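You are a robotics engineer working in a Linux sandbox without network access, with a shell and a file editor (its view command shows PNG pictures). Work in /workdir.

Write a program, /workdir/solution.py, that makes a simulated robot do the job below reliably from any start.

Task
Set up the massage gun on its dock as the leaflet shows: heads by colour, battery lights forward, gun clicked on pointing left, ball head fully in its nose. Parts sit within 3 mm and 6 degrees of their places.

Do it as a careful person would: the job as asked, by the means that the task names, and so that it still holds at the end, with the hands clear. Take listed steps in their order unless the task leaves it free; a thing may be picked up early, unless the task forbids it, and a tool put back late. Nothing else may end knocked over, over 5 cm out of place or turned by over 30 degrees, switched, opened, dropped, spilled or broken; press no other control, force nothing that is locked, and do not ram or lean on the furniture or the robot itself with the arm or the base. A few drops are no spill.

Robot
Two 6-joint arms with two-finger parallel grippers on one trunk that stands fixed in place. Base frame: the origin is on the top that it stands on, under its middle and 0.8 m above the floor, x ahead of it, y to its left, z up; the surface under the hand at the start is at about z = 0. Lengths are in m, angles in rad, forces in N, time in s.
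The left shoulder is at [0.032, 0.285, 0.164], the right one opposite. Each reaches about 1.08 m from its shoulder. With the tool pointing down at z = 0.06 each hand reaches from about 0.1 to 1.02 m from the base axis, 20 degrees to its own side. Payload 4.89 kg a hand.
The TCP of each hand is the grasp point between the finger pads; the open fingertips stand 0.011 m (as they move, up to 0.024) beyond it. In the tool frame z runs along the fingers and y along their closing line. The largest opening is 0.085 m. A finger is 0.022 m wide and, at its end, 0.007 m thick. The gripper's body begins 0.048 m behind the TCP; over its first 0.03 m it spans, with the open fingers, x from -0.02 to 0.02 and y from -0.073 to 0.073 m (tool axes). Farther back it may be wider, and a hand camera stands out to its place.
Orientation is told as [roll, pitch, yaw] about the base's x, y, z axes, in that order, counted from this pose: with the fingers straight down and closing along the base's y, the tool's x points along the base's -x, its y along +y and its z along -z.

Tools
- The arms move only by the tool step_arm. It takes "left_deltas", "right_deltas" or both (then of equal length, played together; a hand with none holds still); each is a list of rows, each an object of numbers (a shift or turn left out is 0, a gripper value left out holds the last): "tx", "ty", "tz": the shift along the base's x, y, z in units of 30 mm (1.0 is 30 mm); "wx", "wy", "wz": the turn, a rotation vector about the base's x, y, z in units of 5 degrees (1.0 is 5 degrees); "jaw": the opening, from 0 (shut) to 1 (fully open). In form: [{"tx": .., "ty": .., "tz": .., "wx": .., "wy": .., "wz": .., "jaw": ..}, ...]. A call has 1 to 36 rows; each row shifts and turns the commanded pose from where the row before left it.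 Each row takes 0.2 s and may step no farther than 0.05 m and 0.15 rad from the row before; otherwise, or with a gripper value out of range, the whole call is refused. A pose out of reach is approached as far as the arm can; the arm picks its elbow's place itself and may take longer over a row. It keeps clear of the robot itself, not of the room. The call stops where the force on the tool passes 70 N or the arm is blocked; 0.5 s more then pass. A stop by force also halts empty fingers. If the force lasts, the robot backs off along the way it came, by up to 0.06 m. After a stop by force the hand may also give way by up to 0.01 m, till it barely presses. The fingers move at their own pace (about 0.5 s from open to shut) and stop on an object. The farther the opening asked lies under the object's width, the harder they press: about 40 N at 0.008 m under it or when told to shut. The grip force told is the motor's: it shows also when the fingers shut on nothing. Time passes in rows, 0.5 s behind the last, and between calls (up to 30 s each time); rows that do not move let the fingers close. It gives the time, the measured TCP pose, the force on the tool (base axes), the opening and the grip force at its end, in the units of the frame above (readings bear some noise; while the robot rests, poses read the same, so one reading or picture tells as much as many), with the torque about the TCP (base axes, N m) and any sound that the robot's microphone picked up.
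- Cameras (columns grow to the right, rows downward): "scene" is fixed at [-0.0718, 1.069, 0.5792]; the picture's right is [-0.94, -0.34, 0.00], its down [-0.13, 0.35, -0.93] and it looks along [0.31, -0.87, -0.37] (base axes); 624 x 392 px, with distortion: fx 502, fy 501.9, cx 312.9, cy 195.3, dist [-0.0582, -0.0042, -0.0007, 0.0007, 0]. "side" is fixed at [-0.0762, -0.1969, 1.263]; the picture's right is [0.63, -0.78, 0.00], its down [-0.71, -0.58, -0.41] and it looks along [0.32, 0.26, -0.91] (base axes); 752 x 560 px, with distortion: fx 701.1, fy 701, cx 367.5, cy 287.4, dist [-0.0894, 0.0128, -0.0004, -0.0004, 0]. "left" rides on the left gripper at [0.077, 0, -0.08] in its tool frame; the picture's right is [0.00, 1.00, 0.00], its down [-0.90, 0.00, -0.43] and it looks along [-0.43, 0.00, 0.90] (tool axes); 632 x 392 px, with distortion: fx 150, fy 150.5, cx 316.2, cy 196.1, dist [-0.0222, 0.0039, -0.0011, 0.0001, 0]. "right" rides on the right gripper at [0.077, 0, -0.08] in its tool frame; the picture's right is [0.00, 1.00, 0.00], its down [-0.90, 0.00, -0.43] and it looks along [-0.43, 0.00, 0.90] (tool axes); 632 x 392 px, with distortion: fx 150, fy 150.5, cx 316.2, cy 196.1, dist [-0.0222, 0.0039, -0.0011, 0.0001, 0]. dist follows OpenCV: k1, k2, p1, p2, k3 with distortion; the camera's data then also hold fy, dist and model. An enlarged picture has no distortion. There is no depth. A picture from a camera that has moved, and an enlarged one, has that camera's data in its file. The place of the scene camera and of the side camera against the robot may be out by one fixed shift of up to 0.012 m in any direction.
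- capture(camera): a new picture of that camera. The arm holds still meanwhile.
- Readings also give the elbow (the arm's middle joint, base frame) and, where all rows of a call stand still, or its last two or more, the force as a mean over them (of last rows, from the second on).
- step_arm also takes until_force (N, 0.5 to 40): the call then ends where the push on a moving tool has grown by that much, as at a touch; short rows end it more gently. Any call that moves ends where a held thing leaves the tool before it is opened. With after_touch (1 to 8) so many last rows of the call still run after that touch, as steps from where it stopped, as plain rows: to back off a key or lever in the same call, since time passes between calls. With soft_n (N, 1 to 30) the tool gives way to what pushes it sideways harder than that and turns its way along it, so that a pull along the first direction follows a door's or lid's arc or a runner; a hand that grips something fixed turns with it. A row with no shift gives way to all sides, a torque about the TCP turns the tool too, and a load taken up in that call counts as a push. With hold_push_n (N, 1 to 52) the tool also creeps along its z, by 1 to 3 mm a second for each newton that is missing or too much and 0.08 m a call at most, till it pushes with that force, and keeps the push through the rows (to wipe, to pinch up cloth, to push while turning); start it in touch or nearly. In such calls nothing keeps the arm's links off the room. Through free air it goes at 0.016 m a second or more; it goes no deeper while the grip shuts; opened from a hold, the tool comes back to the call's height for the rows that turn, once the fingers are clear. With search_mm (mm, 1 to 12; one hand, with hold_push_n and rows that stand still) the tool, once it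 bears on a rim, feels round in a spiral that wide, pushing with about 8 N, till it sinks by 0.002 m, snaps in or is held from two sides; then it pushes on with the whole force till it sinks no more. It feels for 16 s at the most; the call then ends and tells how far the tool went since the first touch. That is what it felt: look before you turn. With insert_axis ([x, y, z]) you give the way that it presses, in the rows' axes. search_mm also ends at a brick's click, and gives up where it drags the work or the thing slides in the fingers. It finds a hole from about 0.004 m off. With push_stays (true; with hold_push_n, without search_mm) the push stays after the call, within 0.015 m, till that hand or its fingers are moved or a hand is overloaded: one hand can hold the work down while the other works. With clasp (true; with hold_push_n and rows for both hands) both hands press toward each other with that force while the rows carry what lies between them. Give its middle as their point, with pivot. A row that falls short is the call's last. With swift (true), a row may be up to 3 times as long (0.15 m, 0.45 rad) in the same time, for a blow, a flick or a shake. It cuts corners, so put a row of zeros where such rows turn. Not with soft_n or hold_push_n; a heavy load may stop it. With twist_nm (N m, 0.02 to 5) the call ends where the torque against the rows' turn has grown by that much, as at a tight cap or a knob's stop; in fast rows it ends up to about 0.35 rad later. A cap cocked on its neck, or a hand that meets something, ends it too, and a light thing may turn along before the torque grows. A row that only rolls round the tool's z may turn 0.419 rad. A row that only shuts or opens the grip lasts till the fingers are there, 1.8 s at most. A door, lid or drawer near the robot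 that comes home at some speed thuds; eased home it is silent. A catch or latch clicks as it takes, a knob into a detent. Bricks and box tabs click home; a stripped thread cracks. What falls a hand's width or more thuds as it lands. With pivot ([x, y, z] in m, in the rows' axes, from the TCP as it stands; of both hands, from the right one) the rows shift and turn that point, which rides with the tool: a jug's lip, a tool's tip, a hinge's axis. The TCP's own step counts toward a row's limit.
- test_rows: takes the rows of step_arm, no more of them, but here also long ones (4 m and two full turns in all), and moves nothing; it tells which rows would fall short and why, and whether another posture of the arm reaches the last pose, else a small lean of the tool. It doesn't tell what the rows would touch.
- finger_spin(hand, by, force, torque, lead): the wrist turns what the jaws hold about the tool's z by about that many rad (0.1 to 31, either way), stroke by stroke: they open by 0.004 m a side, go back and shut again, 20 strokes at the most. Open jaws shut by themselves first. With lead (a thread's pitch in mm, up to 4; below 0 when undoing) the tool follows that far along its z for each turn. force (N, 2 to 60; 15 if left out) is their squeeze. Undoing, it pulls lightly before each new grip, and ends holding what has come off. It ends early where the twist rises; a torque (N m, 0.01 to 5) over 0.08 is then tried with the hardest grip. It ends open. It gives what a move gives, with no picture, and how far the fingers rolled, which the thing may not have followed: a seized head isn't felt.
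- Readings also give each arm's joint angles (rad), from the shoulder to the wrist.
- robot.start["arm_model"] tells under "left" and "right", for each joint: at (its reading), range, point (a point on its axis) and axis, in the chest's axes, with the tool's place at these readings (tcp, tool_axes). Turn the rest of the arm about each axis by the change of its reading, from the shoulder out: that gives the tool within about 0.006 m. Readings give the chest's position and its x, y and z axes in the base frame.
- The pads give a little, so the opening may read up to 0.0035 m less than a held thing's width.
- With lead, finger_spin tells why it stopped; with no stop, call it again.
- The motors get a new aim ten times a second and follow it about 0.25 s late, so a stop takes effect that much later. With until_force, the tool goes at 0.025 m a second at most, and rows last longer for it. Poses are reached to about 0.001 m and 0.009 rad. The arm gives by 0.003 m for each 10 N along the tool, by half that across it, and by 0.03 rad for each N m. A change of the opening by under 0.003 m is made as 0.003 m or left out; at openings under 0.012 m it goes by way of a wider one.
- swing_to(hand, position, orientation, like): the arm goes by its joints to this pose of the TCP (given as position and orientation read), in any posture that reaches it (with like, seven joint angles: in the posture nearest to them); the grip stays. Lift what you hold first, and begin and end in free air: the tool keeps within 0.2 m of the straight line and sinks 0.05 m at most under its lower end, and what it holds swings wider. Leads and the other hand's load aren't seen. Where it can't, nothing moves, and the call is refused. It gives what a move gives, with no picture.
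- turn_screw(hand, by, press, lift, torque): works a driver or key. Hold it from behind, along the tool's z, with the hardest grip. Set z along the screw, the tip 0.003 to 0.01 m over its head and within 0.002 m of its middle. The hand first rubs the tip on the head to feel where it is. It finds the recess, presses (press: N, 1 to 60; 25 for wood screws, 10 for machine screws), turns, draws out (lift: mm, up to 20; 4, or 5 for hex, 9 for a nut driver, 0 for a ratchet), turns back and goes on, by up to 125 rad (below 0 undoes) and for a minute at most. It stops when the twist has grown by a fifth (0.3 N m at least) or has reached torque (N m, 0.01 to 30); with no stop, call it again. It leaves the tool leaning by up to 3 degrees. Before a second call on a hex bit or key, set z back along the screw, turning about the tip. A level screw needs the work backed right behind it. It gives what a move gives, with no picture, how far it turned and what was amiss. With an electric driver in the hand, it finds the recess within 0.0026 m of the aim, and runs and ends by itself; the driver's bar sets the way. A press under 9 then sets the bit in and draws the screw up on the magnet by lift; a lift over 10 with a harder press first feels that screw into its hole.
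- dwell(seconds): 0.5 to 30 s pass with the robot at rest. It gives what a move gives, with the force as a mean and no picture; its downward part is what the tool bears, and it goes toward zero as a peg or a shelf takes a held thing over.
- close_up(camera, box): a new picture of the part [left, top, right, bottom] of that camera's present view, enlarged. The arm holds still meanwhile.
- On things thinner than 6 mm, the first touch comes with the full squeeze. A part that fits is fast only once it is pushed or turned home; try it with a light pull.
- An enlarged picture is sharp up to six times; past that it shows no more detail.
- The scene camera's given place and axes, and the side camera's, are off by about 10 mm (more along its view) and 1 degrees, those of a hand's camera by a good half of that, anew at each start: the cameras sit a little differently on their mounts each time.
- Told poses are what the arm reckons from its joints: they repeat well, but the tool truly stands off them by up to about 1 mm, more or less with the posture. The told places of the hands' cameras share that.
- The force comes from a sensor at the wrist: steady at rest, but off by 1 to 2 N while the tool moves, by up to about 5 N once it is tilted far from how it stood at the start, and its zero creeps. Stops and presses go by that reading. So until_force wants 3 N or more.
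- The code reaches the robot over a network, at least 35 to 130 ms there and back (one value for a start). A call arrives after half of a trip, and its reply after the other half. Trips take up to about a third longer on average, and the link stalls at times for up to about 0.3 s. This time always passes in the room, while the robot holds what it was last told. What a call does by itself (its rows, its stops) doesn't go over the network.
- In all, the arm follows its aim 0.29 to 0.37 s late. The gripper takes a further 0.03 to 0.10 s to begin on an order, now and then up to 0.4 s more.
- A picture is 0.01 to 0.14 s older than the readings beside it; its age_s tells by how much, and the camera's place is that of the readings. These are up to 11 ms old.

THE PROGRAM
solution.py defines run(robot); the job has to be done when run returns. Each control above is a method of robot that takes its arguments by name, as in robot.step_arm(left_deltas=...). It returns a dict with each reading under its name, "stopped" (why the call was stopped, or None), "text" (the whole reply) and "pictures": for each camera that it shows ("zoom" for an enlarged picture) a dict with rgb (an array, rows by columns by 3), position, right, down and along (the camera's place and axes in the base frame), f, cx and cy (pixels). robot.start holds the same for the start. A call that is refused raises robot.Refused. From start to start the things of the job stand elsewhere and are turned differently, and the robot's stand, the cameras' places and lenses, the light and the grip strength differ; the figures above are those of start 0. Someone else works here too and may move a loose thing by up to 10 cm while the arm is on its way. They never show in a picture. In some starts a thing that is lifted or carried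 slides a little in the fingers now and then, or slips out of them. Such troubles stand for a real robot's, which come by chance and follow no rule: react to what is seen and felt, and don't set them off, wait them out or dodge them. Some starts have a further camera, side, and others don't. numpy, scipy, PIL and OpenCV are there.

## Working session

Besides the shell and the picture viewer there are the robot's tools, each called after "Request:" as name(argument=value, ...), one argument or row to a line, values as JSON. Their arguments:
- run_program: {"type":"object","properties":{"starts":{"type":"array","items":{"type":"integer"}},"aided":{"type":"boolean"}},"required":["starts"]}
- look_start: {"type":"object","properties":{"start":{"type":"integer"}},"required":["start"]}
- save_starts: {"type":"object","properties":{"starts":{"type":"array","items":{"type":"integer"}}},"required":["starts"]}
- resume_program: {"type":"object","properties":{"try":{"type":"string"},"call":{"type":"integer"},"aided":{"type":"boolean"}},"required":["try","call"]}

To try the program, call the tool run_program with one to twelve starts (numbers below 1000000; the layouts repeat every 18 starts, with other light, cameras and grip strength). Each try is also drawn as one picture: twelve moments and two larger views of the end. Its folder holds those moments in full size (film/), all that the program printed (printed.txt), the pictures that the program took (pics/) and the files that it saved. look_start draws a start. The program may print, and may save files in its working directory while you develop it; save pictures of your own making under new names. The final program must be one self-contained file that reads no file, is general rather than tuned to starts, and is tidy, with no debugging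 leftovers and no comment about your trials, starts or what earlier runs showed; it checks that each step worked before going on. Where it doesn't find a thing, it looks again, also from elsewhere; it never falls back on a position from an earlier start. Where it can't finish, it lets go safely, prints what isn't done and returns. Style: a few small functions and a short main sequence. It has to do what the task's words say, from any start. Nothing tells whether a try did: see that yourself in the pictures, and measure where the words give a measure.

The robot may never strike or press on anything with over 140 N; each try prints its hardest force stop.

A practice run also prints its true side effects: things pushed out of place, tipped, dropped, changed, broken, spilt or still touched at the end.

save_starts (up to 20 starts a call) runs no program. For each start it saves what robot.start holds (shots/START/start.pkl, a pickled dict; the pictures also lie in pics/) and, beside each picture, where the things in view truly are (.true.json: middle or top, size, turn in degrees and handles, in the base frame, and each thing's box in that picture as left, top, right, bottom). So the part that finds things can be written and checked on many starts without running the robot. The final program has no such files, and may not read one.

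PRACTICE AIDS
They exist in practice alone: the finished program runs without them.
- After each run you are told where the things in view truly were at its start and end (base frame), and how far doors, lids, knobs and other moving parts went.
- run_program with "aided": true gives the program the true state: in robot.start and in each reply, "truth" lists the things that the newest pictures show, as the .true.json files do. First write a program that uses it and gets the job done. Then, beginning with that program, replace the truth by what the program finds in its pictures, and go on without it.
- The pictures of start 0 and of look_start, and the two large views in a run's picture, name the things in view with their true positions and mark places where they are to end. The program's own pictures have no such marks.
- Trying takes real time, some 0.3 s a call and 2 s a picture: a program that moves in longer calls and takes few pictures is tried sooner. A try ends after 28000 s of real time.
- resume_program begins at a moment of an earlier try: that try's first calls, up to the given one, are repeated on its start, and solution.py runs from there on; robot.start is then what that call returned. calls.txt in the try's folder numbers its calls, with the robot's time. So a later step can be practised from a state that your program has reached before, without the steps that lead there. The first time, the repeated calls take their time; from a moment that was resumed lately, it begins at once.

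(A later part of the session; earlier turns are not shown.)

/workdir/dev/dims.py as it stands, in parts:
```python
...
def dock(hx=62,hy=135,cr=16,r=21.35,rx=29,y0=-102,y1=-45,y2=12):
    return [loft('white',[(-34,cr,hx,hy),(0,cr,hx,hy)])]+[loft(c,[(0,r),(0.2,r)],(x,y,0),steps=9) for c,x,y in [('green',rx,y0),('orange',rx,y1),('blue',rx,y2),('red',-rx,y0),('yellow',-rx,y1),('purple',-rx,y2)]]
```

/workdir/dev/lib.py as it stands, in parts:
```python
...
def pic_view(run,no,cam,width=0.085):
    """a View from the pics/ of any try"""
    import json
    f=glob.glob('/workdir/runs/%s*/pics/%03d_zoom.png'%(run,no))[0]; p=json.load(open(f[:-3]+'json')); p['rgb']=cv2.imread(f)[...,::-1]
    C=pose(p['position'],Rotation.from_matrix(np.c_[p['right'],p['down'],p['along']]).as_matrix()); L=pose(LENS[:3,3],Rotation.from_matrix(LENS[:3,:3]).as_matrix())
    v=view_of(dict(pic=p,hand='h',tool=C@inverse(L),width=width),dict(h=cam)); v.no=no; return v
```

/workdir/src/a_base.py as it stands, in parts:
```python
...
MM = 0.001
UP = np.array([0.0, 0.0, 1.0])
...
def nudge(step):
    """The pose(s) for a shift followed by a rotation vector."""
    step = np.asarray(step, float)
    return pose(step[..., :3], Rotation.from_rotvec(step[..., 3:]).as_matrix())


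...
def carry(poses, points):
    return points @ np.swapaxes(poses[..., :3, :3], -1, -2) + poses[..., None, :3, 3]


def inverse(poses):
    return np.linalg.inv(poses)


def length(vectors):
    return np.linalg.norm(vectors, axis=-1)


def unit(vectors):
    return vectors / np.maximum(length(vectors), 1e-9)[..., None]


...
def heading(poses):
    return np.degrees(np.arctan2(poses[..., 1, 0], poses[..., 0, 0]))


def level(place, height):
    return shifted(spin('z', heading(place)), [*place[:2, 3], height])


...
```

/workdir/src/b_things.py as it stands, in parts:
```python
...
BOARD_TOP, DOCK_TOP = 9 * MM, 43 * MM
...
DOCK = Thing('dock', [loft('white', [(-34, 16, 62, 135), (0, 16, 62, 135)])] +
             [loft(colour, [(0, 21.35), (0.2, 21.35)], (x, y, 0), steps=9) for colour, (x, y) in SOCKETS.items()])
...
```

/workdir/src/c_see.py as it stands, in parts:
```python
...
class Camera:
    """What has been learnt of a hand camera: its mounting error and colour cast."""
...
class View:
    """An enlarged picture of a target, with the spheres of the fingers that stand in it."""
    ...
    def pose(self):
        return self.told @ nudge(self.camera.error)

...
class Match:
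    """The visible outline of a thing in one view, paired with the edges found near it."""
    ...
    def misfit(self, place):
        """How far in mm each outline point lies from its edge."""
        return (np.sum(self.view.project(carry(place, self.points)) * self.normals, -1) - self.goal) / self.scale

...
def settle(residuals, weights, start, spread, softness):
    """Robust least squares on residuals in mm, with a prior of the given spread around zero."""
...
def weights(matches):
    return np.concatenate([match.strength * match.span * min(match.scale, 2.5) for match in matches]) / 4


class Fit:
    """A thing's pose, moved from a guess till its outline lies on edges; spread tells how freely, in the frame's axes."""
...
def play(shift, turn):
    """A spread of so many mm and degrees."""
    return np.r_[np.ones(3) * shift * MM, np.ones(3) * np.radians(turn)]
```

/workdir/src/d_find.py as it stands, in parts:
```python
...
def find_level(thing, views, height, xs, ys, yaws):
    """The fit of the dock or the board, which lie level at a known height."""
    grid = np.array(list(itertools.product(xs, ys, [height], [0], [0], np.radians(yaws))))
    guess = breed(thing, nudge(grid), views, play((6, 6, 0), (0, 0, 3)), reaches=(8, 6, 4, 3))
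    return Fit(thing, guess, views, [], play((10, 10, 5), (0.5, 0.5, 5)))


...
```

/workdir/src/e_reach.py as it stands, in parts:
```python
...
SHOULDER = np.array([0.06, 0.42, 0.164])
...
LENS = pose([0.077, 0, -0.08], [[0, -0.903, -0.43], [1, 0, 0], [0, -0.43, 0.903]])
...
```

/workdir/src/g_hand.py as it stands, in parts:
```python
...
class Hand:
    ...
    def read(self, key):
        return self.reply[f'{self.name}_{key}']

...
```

View /workdir/view/a.png

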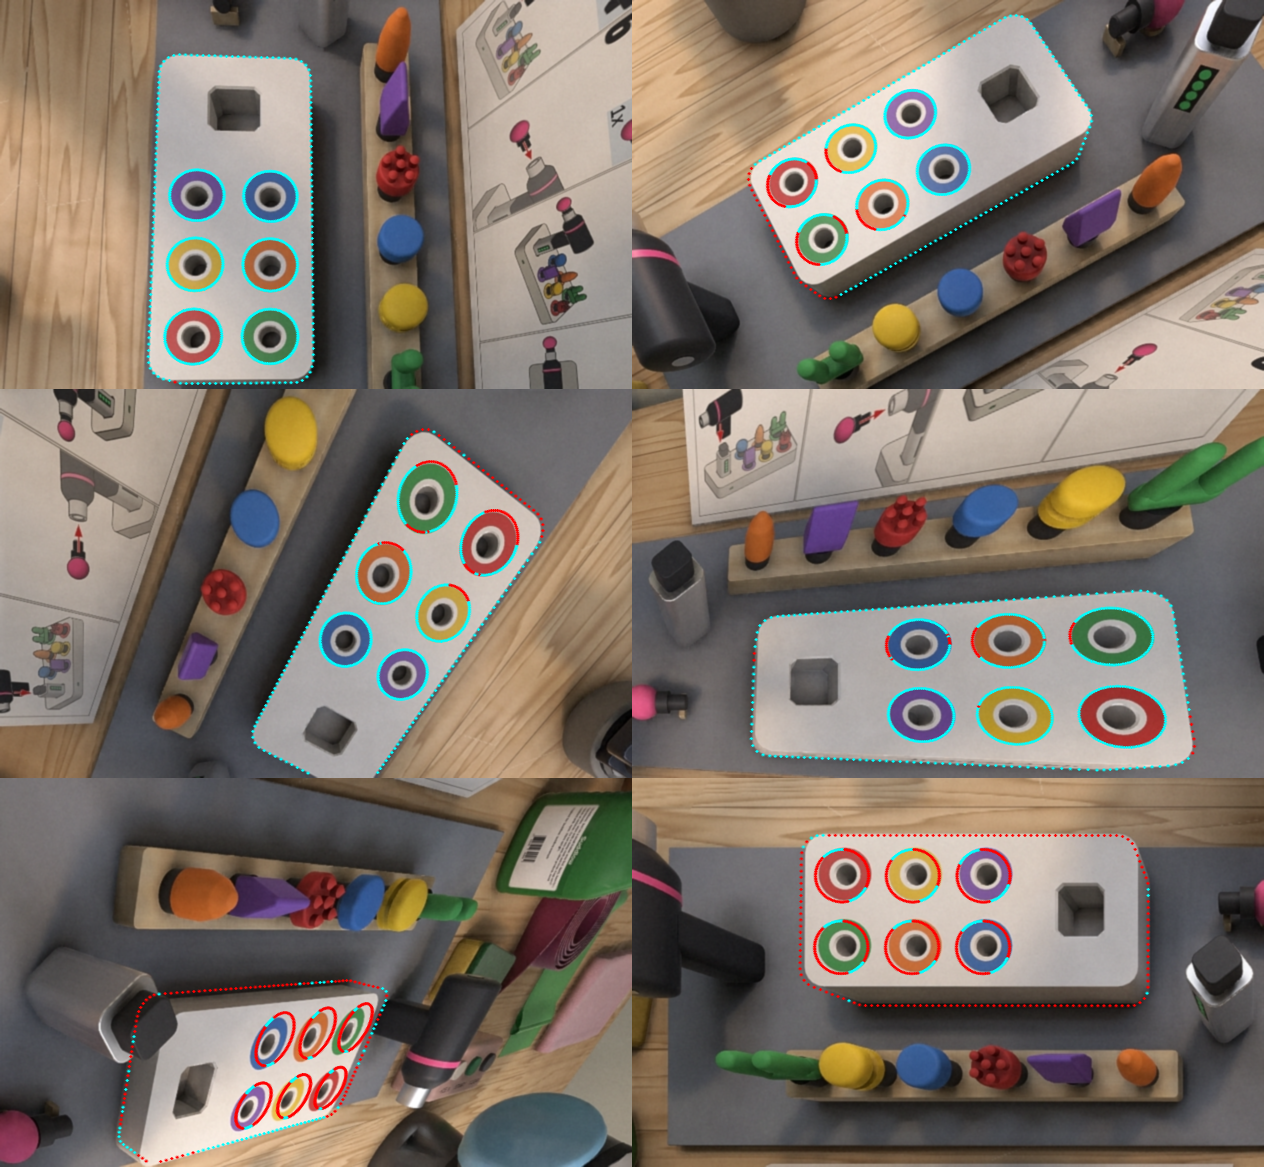

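```bash
cd /workdir && cat > /tmp/c3.py <<'EOF'
exec(open('/workdir/dev/lib.py').read())
def proj(self,points):
    place=self.pose; local=(points-place[:3,3])@place[:3,:3]; uv=local[...,:2]/np.maximum(local[...,2:],1e-3); e=self.camera.lens
    uv=uv*(1+e[0]+np.array([-1,1])*e[1]+e[4]*np.sum(uv**2,-1,keepdims=True))+e[2:4]
    return uv*self.focal+self.centre
View.project=proj
def trial(run,nos,dock,names=('rigid','focal','focal+centre','all')):
    camera=Camera(); camera.lens=np.zeros(5)
    views=[pic_view(run,n,camera) for n in nos]; around=np.arange(-0.024,0.025,0.008)
    P0={v:find_level(DOCK,[v],dock[2,3],dock[0,3]+around,dock[1,3]+around,[heading(dock)]).place for v in views}
    for name in names:
        ls={'rigid':[1e-7]*5,'focal':[.03]+[1e-7]*4,'centre':[1e-7,1e-7,.03,.03,1e-7],'focal+centre':[.03,1e-7,.03,.03,1e-7],'all':[.03]*5}[name]
        camera.error=np.zeros(6); camera.lens=np.zeros(5); places=P0
        def misfits(state):
            camera.error = state[:6]; camera.lens=state[12:]
            return np.concatenate([match.misfit(dock @ nudge(state[6:12])) for match in matches])
        state, spread = np.zeros(17), np.r_[play(10, 1), play((30, 30, 0.05), (0.01, 0.01, 10)),ls]
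        for reach, softness in ((2, 20), (2, 2), (1, 0.8), (1, 0.5)):
            matches = [Match(DOCK.solids, place, view, [], reach) for view, place in places.items()]
            state = settle(misfits, weights(matches), state, spread, softness)
            misfits(state); found=dock @ nudge(state[6:12]); places = dict.fromkeys(places, found)
        print('%-13s'%name,(state[:3]*1000).round(1),np.degrees(state[3:6]).round(2),state[12:].round(4),found[:3,3],np.round([np.median(abs(m.misfit(found))) for m in matches],2))
if __name__=='__main__':
    trial('023_start306',[8,10,13,18,24,28,31],level(pose([0.2758,0.0486,0.0448]),DOCK_TOP),('rigid','focal','centre','focal+centre','all'))
EOF
python3 /tmp/c3.py; grep -E "^ *(6|7|8|9|1[0-9]|2[0-9])[ .:]" runs/023_start306/calls.txt | cut -c1-150 | head -24
```

```text
rigid         [ 1.3 -1.1  4.3] [1.62 0.01 0.08] [-0.  0. -0.  0.  0.] [0.2664 0.0506 0.043 ] [0.35 0.76 0.59 0.39 1.96 1.78 0.06]
focal         [ 2.3 -2.1  6.2] [ 1.29 -0.15  0.09] [-0.0142 -0.      0.     -0.     -0.    ] [0.2661 0.0512 0.043 ] [0.74 0.23 0.18 0.77 1.74 1.22 0.13]
centre        [ 1.6 -2.6  5.6] [2.19 0.08 0.07] [-0.      0.      0.0023 -0.0167  0.    ] [0.2662 0.0514 0.043 ] [1.15 0.16 0.36 0.55 2.01 1.05 0.21]
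focal+centre  [ 0.5 -3.7  7.7] [ 1.84 -0.02  0.12] [-0.0142 -0.     -0.0031 -0.0152  0.    ] [0.2661 0.0515 0.043 ] [1.03 0.1  0.15 0.54 1.58 1.05 0.21]
all           [-0.2 -3.9  8.2] [1.9  0.03 0.15] [-0.0153  0.0004 -0.004  -0.0165  0.0001] [0.2661 0.0515 0.043 ] [1.03 0.11 0.14 0.48 1.52 1.08 0.25]
6 13.0 s close_up
7 16.6 s step_arm
8 16.7 s close_up
9 22.6 s step_arm
10 22.7 s close_up
11 30.7 s step_arm
12 33.4 s step_arm
13 33.5 s close_up
14 33.6 s close_up
15 42.0 s step_arm
16 47.5 s step_arm
17 47.6 s close_up
18 47.7 s close_up
19 54.5 s step_arm
20 54.6 s close_up
21 54.8 s close_up
22 57.1 s step_arm
23 57.3 s close_up
24 57.4 s close_up
25 61.8 s step_arm
26 61.9 s close_up
27 65.6 s step_arm
28 65.7 s close_up
29 71.7 s step_arm
```

```bash
cd /workdir && cat > /tmp/c4.py <<'EOF'
exec(open('/workdir/dev/lib.py').read())
def trial(run,nos,dock):
    camera=Camera()
    views=[pic_view(run,n,camera) for n in nos]; around=np.arange(-0.024,0.025,0.008)
    P0={v:find_level(DOCK,[v],dock[2,3],dock[0,3]+around,dock[1,3]+around,[heading(dock)]).place for v in views}
    P0={v:Fit(DOCK,p,[v],[],play(20,5),reaches=(2,1,1)).place for v,p in P0.items()}
    # each view: camera pose relative to dock (PnP); compare with told pose assuming true dock
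    true=pose([0.265,float(sys.argv[2]),0.043])
    for v,p in P0.items():
        cam=true@inverse(p)@v.told; e=inverse(v.told)@cam
        f=Fit(DOCK,p,[v],[],play(20,5),reaches=(1,))
        m=Match(DOCK.solids,f.place,v,[],1)
        print(v.no,'err t',(e[:3,3]*1000).round(1),'r',np.degrees(Rotation.from_matrix(e[:3,:3]).as_rotvec()).round(2),'res %.2f'%np.median(abs(m.misfit(f.place))),'cam',v.told[:3,3].round(2),'along',v.told[:3,2].round(2),'f',v.focal)
trial(sys.argv[1],eval(sys.argv[3]),pose([0.265,float(sys.argv[2]),0.043]))
EOF
python3 /tmp/c4.py 023_start306 0.05 "[5,8,10,13,18,23,24,28,31,34,36,39,44,49,50,54,57]"; ls runs/023_start307/pics | grep png | head -16 | tr '\n' ' '
```

```text
5 err t [ 1.3 -1.4  2.5] r [ 1.45  0.03 -0.04] res 0.17 cam [0.3  0.   0.46] along [ 0.43 -0.   -0.9 ] f 267.6
8 err t [ 0.7 -2.6  2.8] r [ 1.28 -0.03 -0.03] res 0.07 cam [ 0.32 -0.11  0.33] along [ 0.05  0.08 -1.  ] f 368.3
10 err t [ 1.4 -0.9  2. ] r [ 1.46 -0.19 -0.1 ] res 0.08 cam [ 0.48 -0.01  0.32] along [-0.11 -0.04 -0.99] f 366.8
13 err t [1.2 0.1 3.2] r [ 1.75  0.38 -0.02] res 0.10 cam [0.33 0.05 0.37] along [-0.21  0.37 -0.9 ] f 366.9
18 err t [-0.8 -1.8  4.6] r [1.07 0.35 0.05] res 0.10 cam [0.16 0.2  0.31] along [ 0.1   0.25 -0.96] f 288.8
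23 err t [-0.4 -2.9  0.4] r [1.44 0.6  0.21] res 0.20 cam [0.41 0.44 0.31] along [-0.64 -0.44 -0.63] f 366.9
24 err t [-0.2 -2.8  0.2] r [1.47 0.56 0.23] res 0.14 cam [0.41 0.44 0.31] along [-0.64 -0.44 -0.63] f 495.1
28 err t [ 0.8 -1.6  2.3] r [ 1.39 -0.09 -0.03] res 0.08 cam [0.47 0.28 0.34] along [ 0.02  0.   -1.  ] f 367.2
31 err t [ 0.2 -2.2  2.3] r [1.56 0.27 0.07] res 0.03 cam [0.3  0.1  0.31] along [ 0.52  0.5  -0.69] f 222.0
34 err t [ 0.4 -2.8  2.9] r [ 1.27 -0.05 -0.04] res 0.06 cam [ 0.32 -0.11  0.33] along [ 0.04  0.08 -1.  ] f 369.5
36 err t [ 1.5 -1.   2.3] r [ 1.45 -0.21 -0.11] res 0.08 cam [ 0.48 -0.01  0.33] along [-0.11 -0.04 -0.99] f 366.7
39 err t [ 0.9 -0.1  3.2] r [1.73 0.41 0.  ] res 0.09 cam [0.33 0.05 0.37] along [-0.22  0.37 -0.9 ] f 364.4
44 err t [-1.2 -1.8  4.4] r [1.05 0.35 0.04] res 0.10 cam [0.16 0.2  0.31] along [ 0.1   0.25 -0.96] f 293.3
49 err t [-0.3 -3.   0.8] r [1.44 0.59 0.23] res 0.20 cam [0.41 0.45 0.31] along [-0.64 -0.44 -0.63] f 368.4
50 err t [-0.3 -2.9  0.7] r [1.47 0.58 0.22] res 0.14 cam [0.41 0.45 0.31] along [-0.64 -0.44 -0.63] f 494.4
54 err t [ 0.3 -1.1  2.4] r [ 1.43 -0.06 -0.03] res 0.09 cam [0.46 0.28 0.34] along [ 0.02  0.   -1.  ] f 365.7
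57 err t [ 0.2 -2.3  2.6] r [1.56 0.24 0.07] res 0.04 cam [0.3  0.1  0.31] along [ 0.52  0.49 -0.7 ] f 221.1
000_left.png 000_right.png 000_scene.png 000_side.png 005_zoom.png 008_zoom.png 010_zoom.png 013_zoom.png 017_zoom.png 018_zoom.png 023_zoom.png 024_zoom.png 027_zoom.png 028_zoom.png 030_zoom.png 031_zoom.png 
```

```bash
cd /workdir && cat > /tmp/c5.py <<'EOF'
exec(open('/workdir/dev/lib.py').read())
L=pose(LENS[:3,3],Rotation.from_matrix(LENS[:3,:3]).as_matrix())
def axes(side,tool):
    mirror = np.array([1, side, 1])
    ahead = tool[:3, 2] * mirror
    wrist = tool[:3, 3] * mirror - 0.242 * ahead - SHOULDER
    span = length(wrist[:2]); bearing = np.arctan2(wrist[1], wrist[0]) + np.arcsin(0.134 / span)
    outward = np.array([np.cos(bearing), np.sin(bearing), 0]); inward = np.cross(outward, UP)
    link = unit(np.cross(inward, ahead)); second = wrist - 0.1 * link; first = second - 0.134 * inward
    out, reach = first@outward, length(first)
    lift = np.arctan2(first[2], out) + np.arccos(np.clip((0.425 ** 2 + reach ** 2 - 0.392 ** 2) / (0.85 * reach), -1, 1))
    elbow = 0.425 * (np.cos(lift) * outward + np.sin(lift) * UP)
    P=(np.array([0*UP,0*UP,elbow,first,wrist,wrist])+SHOULDER)*mirror; A=np.array([UP,inward,inward,inward,link,ahead])*mirror
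    return np.c_[np.cross(P,A),A]
from scipy.optimize import least_squares
def measure(run,Y0):
    camera=Camera(); out=[]
    nos=sorted(int(f.split('/')[-1][:3]) for f in glob.glob('/workdir/runs/%s/pics/*zoom.png'%run))
    true=pose([0.265,Y0,0.043]); around=np.arange(-0.016,0.017,0.008)
    for n in nos[:(12 if '306' in run else 23)]:
        v=pic_view(run,n,camera)
        f=find_level(DOCK,[v],0.043,0.265+around,Y0+around,[0]); f=Fit(DOCK,f.place,[v],[],play(20,5),reaches=(2,1,1))
        if f.share>0.9 and f.matched>1000: out.append((1 if nos.index(n)<12 else -1,v.told,inverse(f.place)@v.told))
    return out
import os
for run,Y0 in (('023_start306',.05),('023_start307',.05),('023_start309',-.1),('023_start310',0),('023_start312',-.15),('023_start313',-.05),('023_start315',-.05)):
    fn='/tmp/pnp_%s.pkl'%run
    if not os.path.exists(fn): pickle.dump(measure(run,Y0),open(fn,'wb'))
    M=pickle.load(open(fn,'rb')); true=pose([0.265,Y0,0.043]); pts=MM*np.array([(x,y,0) for x in(-60,60) for y in(-130,130)])
    for side in(1,-1):
        R=[(t,c) for s,t,c in M if s==side]
        if len(R)<5: continue
        for name,sp in(('rigid',1e-7),('joints',0.005)):
            def res(x):
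                r=[]
                for t,c in R:
                    C=nudge(x[6:12]@axes(side,t@inverse(L)))@t@nudge(x[:6]); D=true@nudge([x[12],x[13],0,0,0,x[14]])
                    r.append((carry(C@inverse(c),pts)-carry(D,pts)).ravel()/MM/0.3)
                return np.r_[np.concatenate(r),x[6:12]/sp]
            s=least_squares(res,np.zeros(15),x_scale=np.r_[[1e-3]*6,[sp]*6,[1e-3]*3]); x=s.x; e=s.fun[:-6]*0.3
            print(run[9:],side,len(R),'%-6s rms %.2f max %.1f'%(name,np.sqrt(np.mean(e**2)),abs(e).max()),'cam',(x[:3]*1000).round(1),np.degrees(x[3:6]).round(2),'dq',np.degrees(x[6:12]).round(2) if sp>1e-6 else '','dock',(x[12:14]*1000).round(1))
EOF
timeout 570 python3 /tmp/c5.py
```

```text
306 1 8 rigid  rms 1.24 max 3.6 cam [-0.1 -0.8  2.5] [1.58 0.24 0.15] dq  dock [-0.   0.5]
306 1 8 joints rms 0.35 max 1.3 cam [-0.1 -2.1  2.5] [1.28 0.24 0.23] dq [-0.14  0.    0.01 -0.1  -0.35  0.04] dock [-2.6 -1.5]
307 1 8 rigid  rms 0.38 max 0.9 cam [-5.   5.3 -6.9] [-0.22  0.35 -0.15] dq  dock [-0.  -0.1]
307 1 8 joints rms 0.31 max 0.8 cam [-4.8  5.6 -7.6] [-0.2   0.35 -0.16] dq [ 0.01 -0.01 -0.11  0.15  0.02 -0.01] dock [ 0.2 -0.1]
307 -1 8 rigid  rms 0.55 max 1.4 cam [ 4.5  2.2 -9.8] [0.25 0.06 0.51] dq  dock [0.8 0.9]
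307 -1 8 joints rms 0.36 max 1.2 cam [ 4.   3.  -9.7] [0.43 0.12 0.55] dq [ 0.    0.25 -0.21  0.1  -0.08  0.01] dock [1.6 0.8]
309 1 8 rigid  rms 0.42 max 2.0 cam [-1.3  4.9 -0.9] [ 0.2  -0.22 -0.6 ] dq  dock [0.3 0.1]
309 1 8 joints rms 0.37 max 1.9 cam [-1.   5.  -0.9] [ 0.22 -0.27 -0.62] dq [-0.02 -0.12  0.11 -0.04 -0.01 -0.  ] dock [ 0.4 -0.3]
309 -1 9 rigid  rms 0.36 max 1.1 cam [0.8 2.4 7.9] [ 0.14 -0.57 -0.11] dq  dock [0.1 1.1]
309 -1 9 joints rms 0.27 max 0.8 cam [0.8 2.2 8.4] [ 0.16 -0.58 -0.01] dq [-0.    0.17 -0.21  0.17 -0.01 -0.02] dock [0.4 1. ]
310 1 8 rigid  rms 0.31 max 1.1 cam [ 3.9  5.3 -1.2] [-0.54 -0.24  0.44] dq  dock [-0.  -0.3]
310 1 8 joints rms 0.29 max 1.1 cam [ 4.   5.4 -1.7] [-0.55 -0.24  0.42] dq [ 0.   -0.01 -0.07  0.05  0.01 -0.  ] dock [-0.1 -0.2]
310 -1 9 rigid  rms 0.47 max 1.5 cam [ 2.4 -4.9  4.5] [-0.33 -0.7  -0.15] dq  dock [-1.2  1.1]
310 -1 9 joints rms 0.32 max 0.9 cam [ 1.8 -4.8  4.1] [-0.28 -0.63 -0.02] dq [-0.01  0.24 -0.14  0.07 -0.04 -0.01] dock [-0.6  0.9]
312 1 9 rigid  rms 0.51 max 2.3 cam [ 1.6  3.3 11.9] [-0.62  0.14  0.04] dq  dock [-1.3 -0.5]
312 1 9 joints rms 0.42 max 1.8 cam [ 1.6  3.1 11.1] [-0.69  0.18  0.02] dq [ 0.02  0.18 -0.31  0.27  0.01  0.03] dock [-1.1 -0.1]
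312 -1 8 rigid  rms 0.44 max 1.6 cam [ 2.6 11.  -3.9] [-0.17 -0.68  0.06] dq  dock [-1.2  1.1]
312 -1 8 joints rms 0.33 max 1.1 cam [ 2.3 11.  -4. ] [-0.14 -0.67  0.21] dq [ 0.    0.27 -0.16  0.1  -0.01 -0.04] dock [-0.9  1.1]
313 1 8 rigid  rms 0.40 max 1.5 cam [-0.5 -4.9  9.8] [-0.21  0.06 -0.09] dq  dock [ 0.  -0.6]
313 1 8 joints rms 0.34 max 1.6 cam [-0.3 -4.6  9.6] [-0.15  0.05 -0.08] dq [ 0.01 -0.01 -0.04  0.08  0.05  0.  ] dock [ 0.5 -0.4]
313 -1 6 rigid  rms 0.47 max 1.4 cam [ 5.6  0.4 -1.4] [-0.11 -0.06 -0.21] dq  dock [ 0.6 -0.4]
313 -1 6 joints rms 0.39 max 1.3 cam [ 5.2  0.3 -1.2] [-0.08 -0.   -0.16] dq [-0.    0.17 -0.17  0.09  0.01 -0.01] dock [ 1.  -0.1]
315 1 8 rigid  rms 0.48 max 2.1 cam [ -1.1   0.7 -10.4] [ 0.37 -0.16 -0.11] dq  dock [-0.2 -1.3]
315 1 8 joints rms 0.42 max 2.1 cam [ -0.7   0.8 -11.4] [ 0.34 -0.16 -0.2 ] dq [ 0.   -0.09 -0.06  0.04 -0.01  0.01] dock [-0.3 -1.3]
315 -1 7 rigid  rms 0.56 max 1.6 cam [ 0.4 -0.6  1.8] [-0.13  0.53 -0.29] dq  dock [-0.8  0.2]
315 -1 7 joints rms 0.38 max 1.3 cam [ 0.2 -0.2  2.3] [ 0.05  0.55 -0.22] dq [-0.02  0.19 -0.2   0.13 -0.09 -0.01] dock [ 0.  -0.1]
```

```bash
cd /workdir && sed -e "s/for name,sp in(('rigid',1e-7),('joints',0.005)):/for name,sp in(('wrist',np.array([1e-7,1e-7,1e-7,.004,.004,1e-7])),):/" -e "s/\[sp\]\*6/sp/" -e "s/if sp>1e-6 else ''//" /tmp/c5.py > /tmp/c6.py && python3 /tmp/c6.py; python3 - <<'EOF'
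import pickle,glob,numpy as np
np.set_printoptions(suppress=True,precision=4,linewidth=160)
s=pickle.load(open(sorted(glob.glob('/workdir/shots/*/start.pkl'))[0],'rb')); m=s['arm_model']['left']
print(m if not isinstance(m,dict) else {k:v for k,v in m.items()})
EOF
```

```text
306 1 8 wrist  rms 0.35 max 1.3 cam [ 0.  -2.1  2.4] [1.28 0.22 0.27] dq [-0.    0.    0.   -0.09 -0.35  0.  ] dock [-1.7 -1. ]
307 1 8 wrist  rms 0.33 max 1.0 cam [-4.9  5.4 -6.8] [-0.19  0.34 -0.12] dq [ 0.   -0.   -0.    0.06 -0.   -0.  ] dock [ 0.3 -0.3]
307 -1 8 wrist  rms 0.53 max 1.3 cam [ 4.6  2.4 -9.7] [0.31 0.06 0.45] dq [-0.    0.   -0.   -0.02 -0.04  0.  ] dock [1.  0.7]
309 1 8 wrist  rms 0.40 max 1.9 cam [-1.3  4.8 -0.8] [ 0.19 -0.24 -0.58] dq [-0.   -0.   -0.    0.03 -0.02  0.  ] dock [ 0.3 -0.2]
309 -1 9 wrist  rms 0.34 max 1.1 cam [0.9 2.4 7.8] [ 0.13 -0.6  -0.07] dq [-0.    0.   -0.    0.04 -0.02  0.  ] dock [-0.   0.9]
310 1 8 wrist  rms 0.30 max 1.1 cam [ 3.9  5.2 -1.2] [-0.55 -0.25  0.44] dq [-0.   -0.   -0.    0.   -0.01  0.  ] dock [-0.1 -0.4]
310 -1 9 wrist  rms 0.47 max 1.5 cam [ 2.4 -4.9  4.5] [-0.33 -0.7  -0.15] dq [ 0.    0.    0.    0.    0.01 -0.  ] dock [-1.2  1.2]
312 1 9 wrist  rms 0.49 max 2.2 cam [ 1.8  3.3 11.9] [-0.61  0.12  0.05] dq [ 0.    0.   -0.    0.04  0.04  0.  ] dock [-0.9 -0.4]
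312 -1 8 wrist  rms 0.43 max 1.5 cam [ 2.6 11.  -3.9] [-0.18 -0.68  0.07] dq [ 0.    0.    0.    0.01  0.01 -0.  ] dock [-1.3  1.1]
313 1 8 wrist  rms 0.34 max 1.5 cam [-0.4 -4.7  9.9] [-0.15  0.05 -0.05] dq [ 0.   -0.   -0.    0.05  0.04  0.  ] dock [ 0.4 -0.6]
313 -1 6 wrist  rms 0.46 max 1.3 cam [ 5.5  0.3 -1.4] [-0.13 -0.05 -0.22] dq [ 0.    0.   -0.   -0.01  0.02 -0.  ] dock [ 0.6 -0.3]
315 1 8 wrist  rms 0.46 max 2.0 cam [ -1.1   0.5 -10.4] [ 0.33 -0.15 -0.12] dq [-0.   -0.   -0.   -0.01 -0.05  0.  ] dock [-0.4 -1.6]
315 -1 7 wrist  rms 0.47 max 1.6 cam [ 0.7 -0.2  1.8] [-0.03  0.48 -0.28] dq [-0.    0.   -0.    0.01 -0.08  0.  ] dock [-0.5 -0.2]
{'at': [0.20281, 0.03526, 0.0, 1.57324, 1.60797, 1.57132, 0.20228], 'range': [[-2.96706, 2.96706], [-1.65806, 1.95477], [0.0, 0.0], [0.03491, 2.86234], [-1.15192, 4.76475], [-2.96706, 2.96706], [-3.05433, 3.05433]], 'point': [[0.06, 0.42, 0.0], [0.0322, 0.2848, 0.0], [0.0322, 0.2848, 0.0], [0.0733, 0.4101, 0.4248], [0.457, 0.3313, 0.41], [0.4314, 0.2069, 0.41], [0.5293, 0.1868, 0.3099]], 'axis': [[0.0, 0.0, -1.0], [0.2013, 0.9795, 0.0], [0.0, 0.0, 0.0], [0.2013, 0.9795, 0.0], [-0.2013, -0.9795, 0.0], [0.9795, -0.2013, -0.0006], [0.0004, -0.0007, 1.0]], 'slides': [False, False, False, False, False, False, False], 'tcp': [0.5292, 0.1869, 0.1679], 'tool_axes': [[-1.0, 0.0004, 0.0004], [0.0004, 1.0, 0.0007], [-0.0004, 0.0007, -1.0]]}
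```

```bash
cd /workdir && sed -n '1,/^from scipy/p' /tmp/c5.py > /tmp/c7.py && cat >> /tmp/c7.py <<'EOF'
pts=MM*np.array([(x,y,0) for x in(-60,60) for y in(-130,130)])
for run,Y0 in (('023_start306',.05),('023_start307',.05),('023_start310',0)):
  M=pickle.load(open('/tmp/pnp_%s.pkl'%run,'rb')); true=pose([0.265,Y0,0.043])
  for side in (1,-1):
    R=[(t,c) for s,t,c in M if s==side]
    if len(R)<5: continue
    for name,sq,sd in(('wrist',[0,0,0,1,1,0],[0,0,0]),('docktilt',[0]*6,[0,1,1]),('docktilt+z',[0]*6,[1,1,1]),('both',[0,0,0,1,1,0],[0,1,1])):
        sp=np.r_[np.array(sq)*.01,np.array(sd)*.01]+1e-7
        def res(x):
            r=[]
            for t,c in R:
                C=nudge(x[6:12]@axes(side,t@inverse(L)))@t@nudge(x[:6]); D=true@nudge([x[15],x[16],x[12],x[13],x[14],x[17]])
                r.append((carry(C@inverse(c),pts)-carry(D,pts)).ravel()/MM/0.3)
            return np.r_[np.concatenate(r),x[6:15]/sp]
        s=least_squares(res,np.zeros(18),x_scale=np.r_[[1e-3]*6,sp,[1e-3]*3]); x=s.x; e=s.fun[:-9]*0.3
        print(run[9:],side,'%-10s rms %.2f max %.1f'%(name,np.sqrt(np.mean(e**2)),abs(e).max()),'cam',(x[:3]*1000).round(1),np.degrees(x[3:6]).round(2),'dq',np.degrees(x[9:11]).round(2),'dock',(x[[15,16,12]]*1000).round(1),'tilt',np.degrees(x[[13,14,17]]).round(2))
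EOF
python3 /tmp/c7.py
```

```text
306 1 wrist      rms 0.35 max 1.3 cam [ 0.  -2.1  2.4] [1.28 0.22 0.27] dq [-0.09 -0.35] dock [-1.7 -1.  -0. ] tilt [ 0.   0.  -0.2]
306 1 docktilt   rms 1.20 max 2.9 cam [-0.2 -0.7  2.6] [1.61 0.26 0.15] dq [-0. -0.] dock [-0.   0.5  0. ] tilt [ 0.25 -0.07 -0.15]
306 1 docktilt+z rms 1.20 max 2.9 cam [-0.2 -0.7  2.5] [1.6  0.26 0.15] dq [-0. -0.] dock [0.  0.5 0.1] tilt [ 0.25 -0.07 -0.15]
306 1 both       rms 0.35 max 1.1 cam [-0.  -2.   2.4] [1.29 0.22 0.27] dq [-0.1  -0.34] dock [-1.7 -1.  -0. ] tilt [ 0.02  0.11 -0.2 ]
307 1 wrist      rms 0.33 max 1.0 cam [-4.9  5.4 -6.8] [-0.19  0.34 -0.12] dq [ 0.06 -0.  ] dock [ 0.3 -0.3  0. ] tilt [-0.   -0.   -0.03]
307 1 docktilt   rms 0.37 max 1.0 cam [-4.9  5.3 -6.9] [-0.23  0.35 -0.15] dq [0. 0.] dock [-0.  -0.1  0. ] tilt [-0.06 -0.02  0.01]
307 1 docktilt+z rms 0.32 max 0.8 cam [-4.8  5.4 -7.7] [-0.25  0.35 -0.16] dq [0. 0.] dock [-0.  -0.2  0.9] tilt [-0.06 -0.02  0.  ]
307 1 both       rms 0.31 max 0.9 cam [-4.9  5.3 -6.8] [-0.21  0.33 -0.11] dq [ 0.07 -0.02] dock [ 0.3 -0.4  0. ] tilt [-0.1  -0.05 -0.03]
307 -1 wrist      rms 0.53 max 1.3 cam [ 4.6  2.4 -9.7] [0.31 0.06 0.45] dq [-0.02 -0.04] dock [1.  0.7 0. ] tilt [ 0.   -0.   -0.06]
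307 -1 docktilt   rms 0.55 max 1.5 cam [ 4.6  2.2 -9.7] [0.26 0.06 0.51] dq [-0. -0.] dock [0.8 0.9 0. ] tilt [ 0.06  0.02 -0.1 ]
307 -1 docktilt+z rms 0.55 max 1.5 cam [ 4.6  2.2 -9.8] [0.25 0.06 0.51] dq [-0. -0.] dock [0.8 0.9 0. ] tilt [ 0.06  0.02 -0.1 ]
307 -1 both       rms 0.53 max 1.4 cam [ 4.7  2.4 -9.6] [0.31 0.05 0.44] dq [-0.03 -0.04] dock [ 1.   0.7 -0. ] tilt [ 0.05 -0.03 -0.06]
310 1 wrist      rms 0.30 max 1.1 cam [ 3.9  5.2 -1.2] [-0.55 -0.25  0.44] dq [ 0.   -0.01] dock [-0.1 -0.4  0. ] tilt [ 0.   -0.    0.01]
310 1 docktilt   rms 0.30 max 1.0 cam [ 3.9  5.3 -1.2] [-0.54 -0.24  0.44] dq [-0. -0.] dock [-0.  -0.3  0. ] tilt [ 0.03 -0.06  0.02]
310 1 docktilt+z rms 0.30 max 1.0 cam [ 3.9  5.3 -1.4] [-0.54 -0.24  0.45] dq [-0. -0.] dock [-0.1 -0.3  0.2] tilt [ 0.03 -0.06  0.01]
310 1 both       rms 0.30 max 1.0 cam [ 3.9  5.3 -1.2] [-0.55 -0.24  0.44] dq [ 0.   -0.01] dock [-0.1 -0.4  0. ] tilt [ 0.02 -0.05  0.02]
310 -1 wrist      rms 0.47 max 1.5 cam [ 2.4 -4.9  4.5] [-0.33 -0.7  -0.15] dq [0.   0.01] dock [-1.2  1.2  0. ] tilt [ 0.   -0.   -0.01]
310 -1 docktilt   rms 0.43 max 1.3 cam [ 2.4 -5.1  4.5] [-0.36 -0.69 -0.16] dq [-0.  0.] dock [-1.2  1.1  0. ] tilt [ 0.14 -0.11  0.01]
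310 -1 docktilt+z rms 0.43 max 1.2 cam [ 2.4 -5.   4.2] [-0.36 -0.69 -0.17] dq [0. 0.] dock [-1.2  1.1  0.3] tilt [ 0.14 -0.11  0.02]
310 -1 both       rms 0.42 max 1.1 cam [ 2.3 -5.1  4.5] [-0.37 -0.68 -0.19] dq [-0.02  0.03] dock [-1.2  1.3  0. ] tilt [ 0.17 -0.11  0.03]
```

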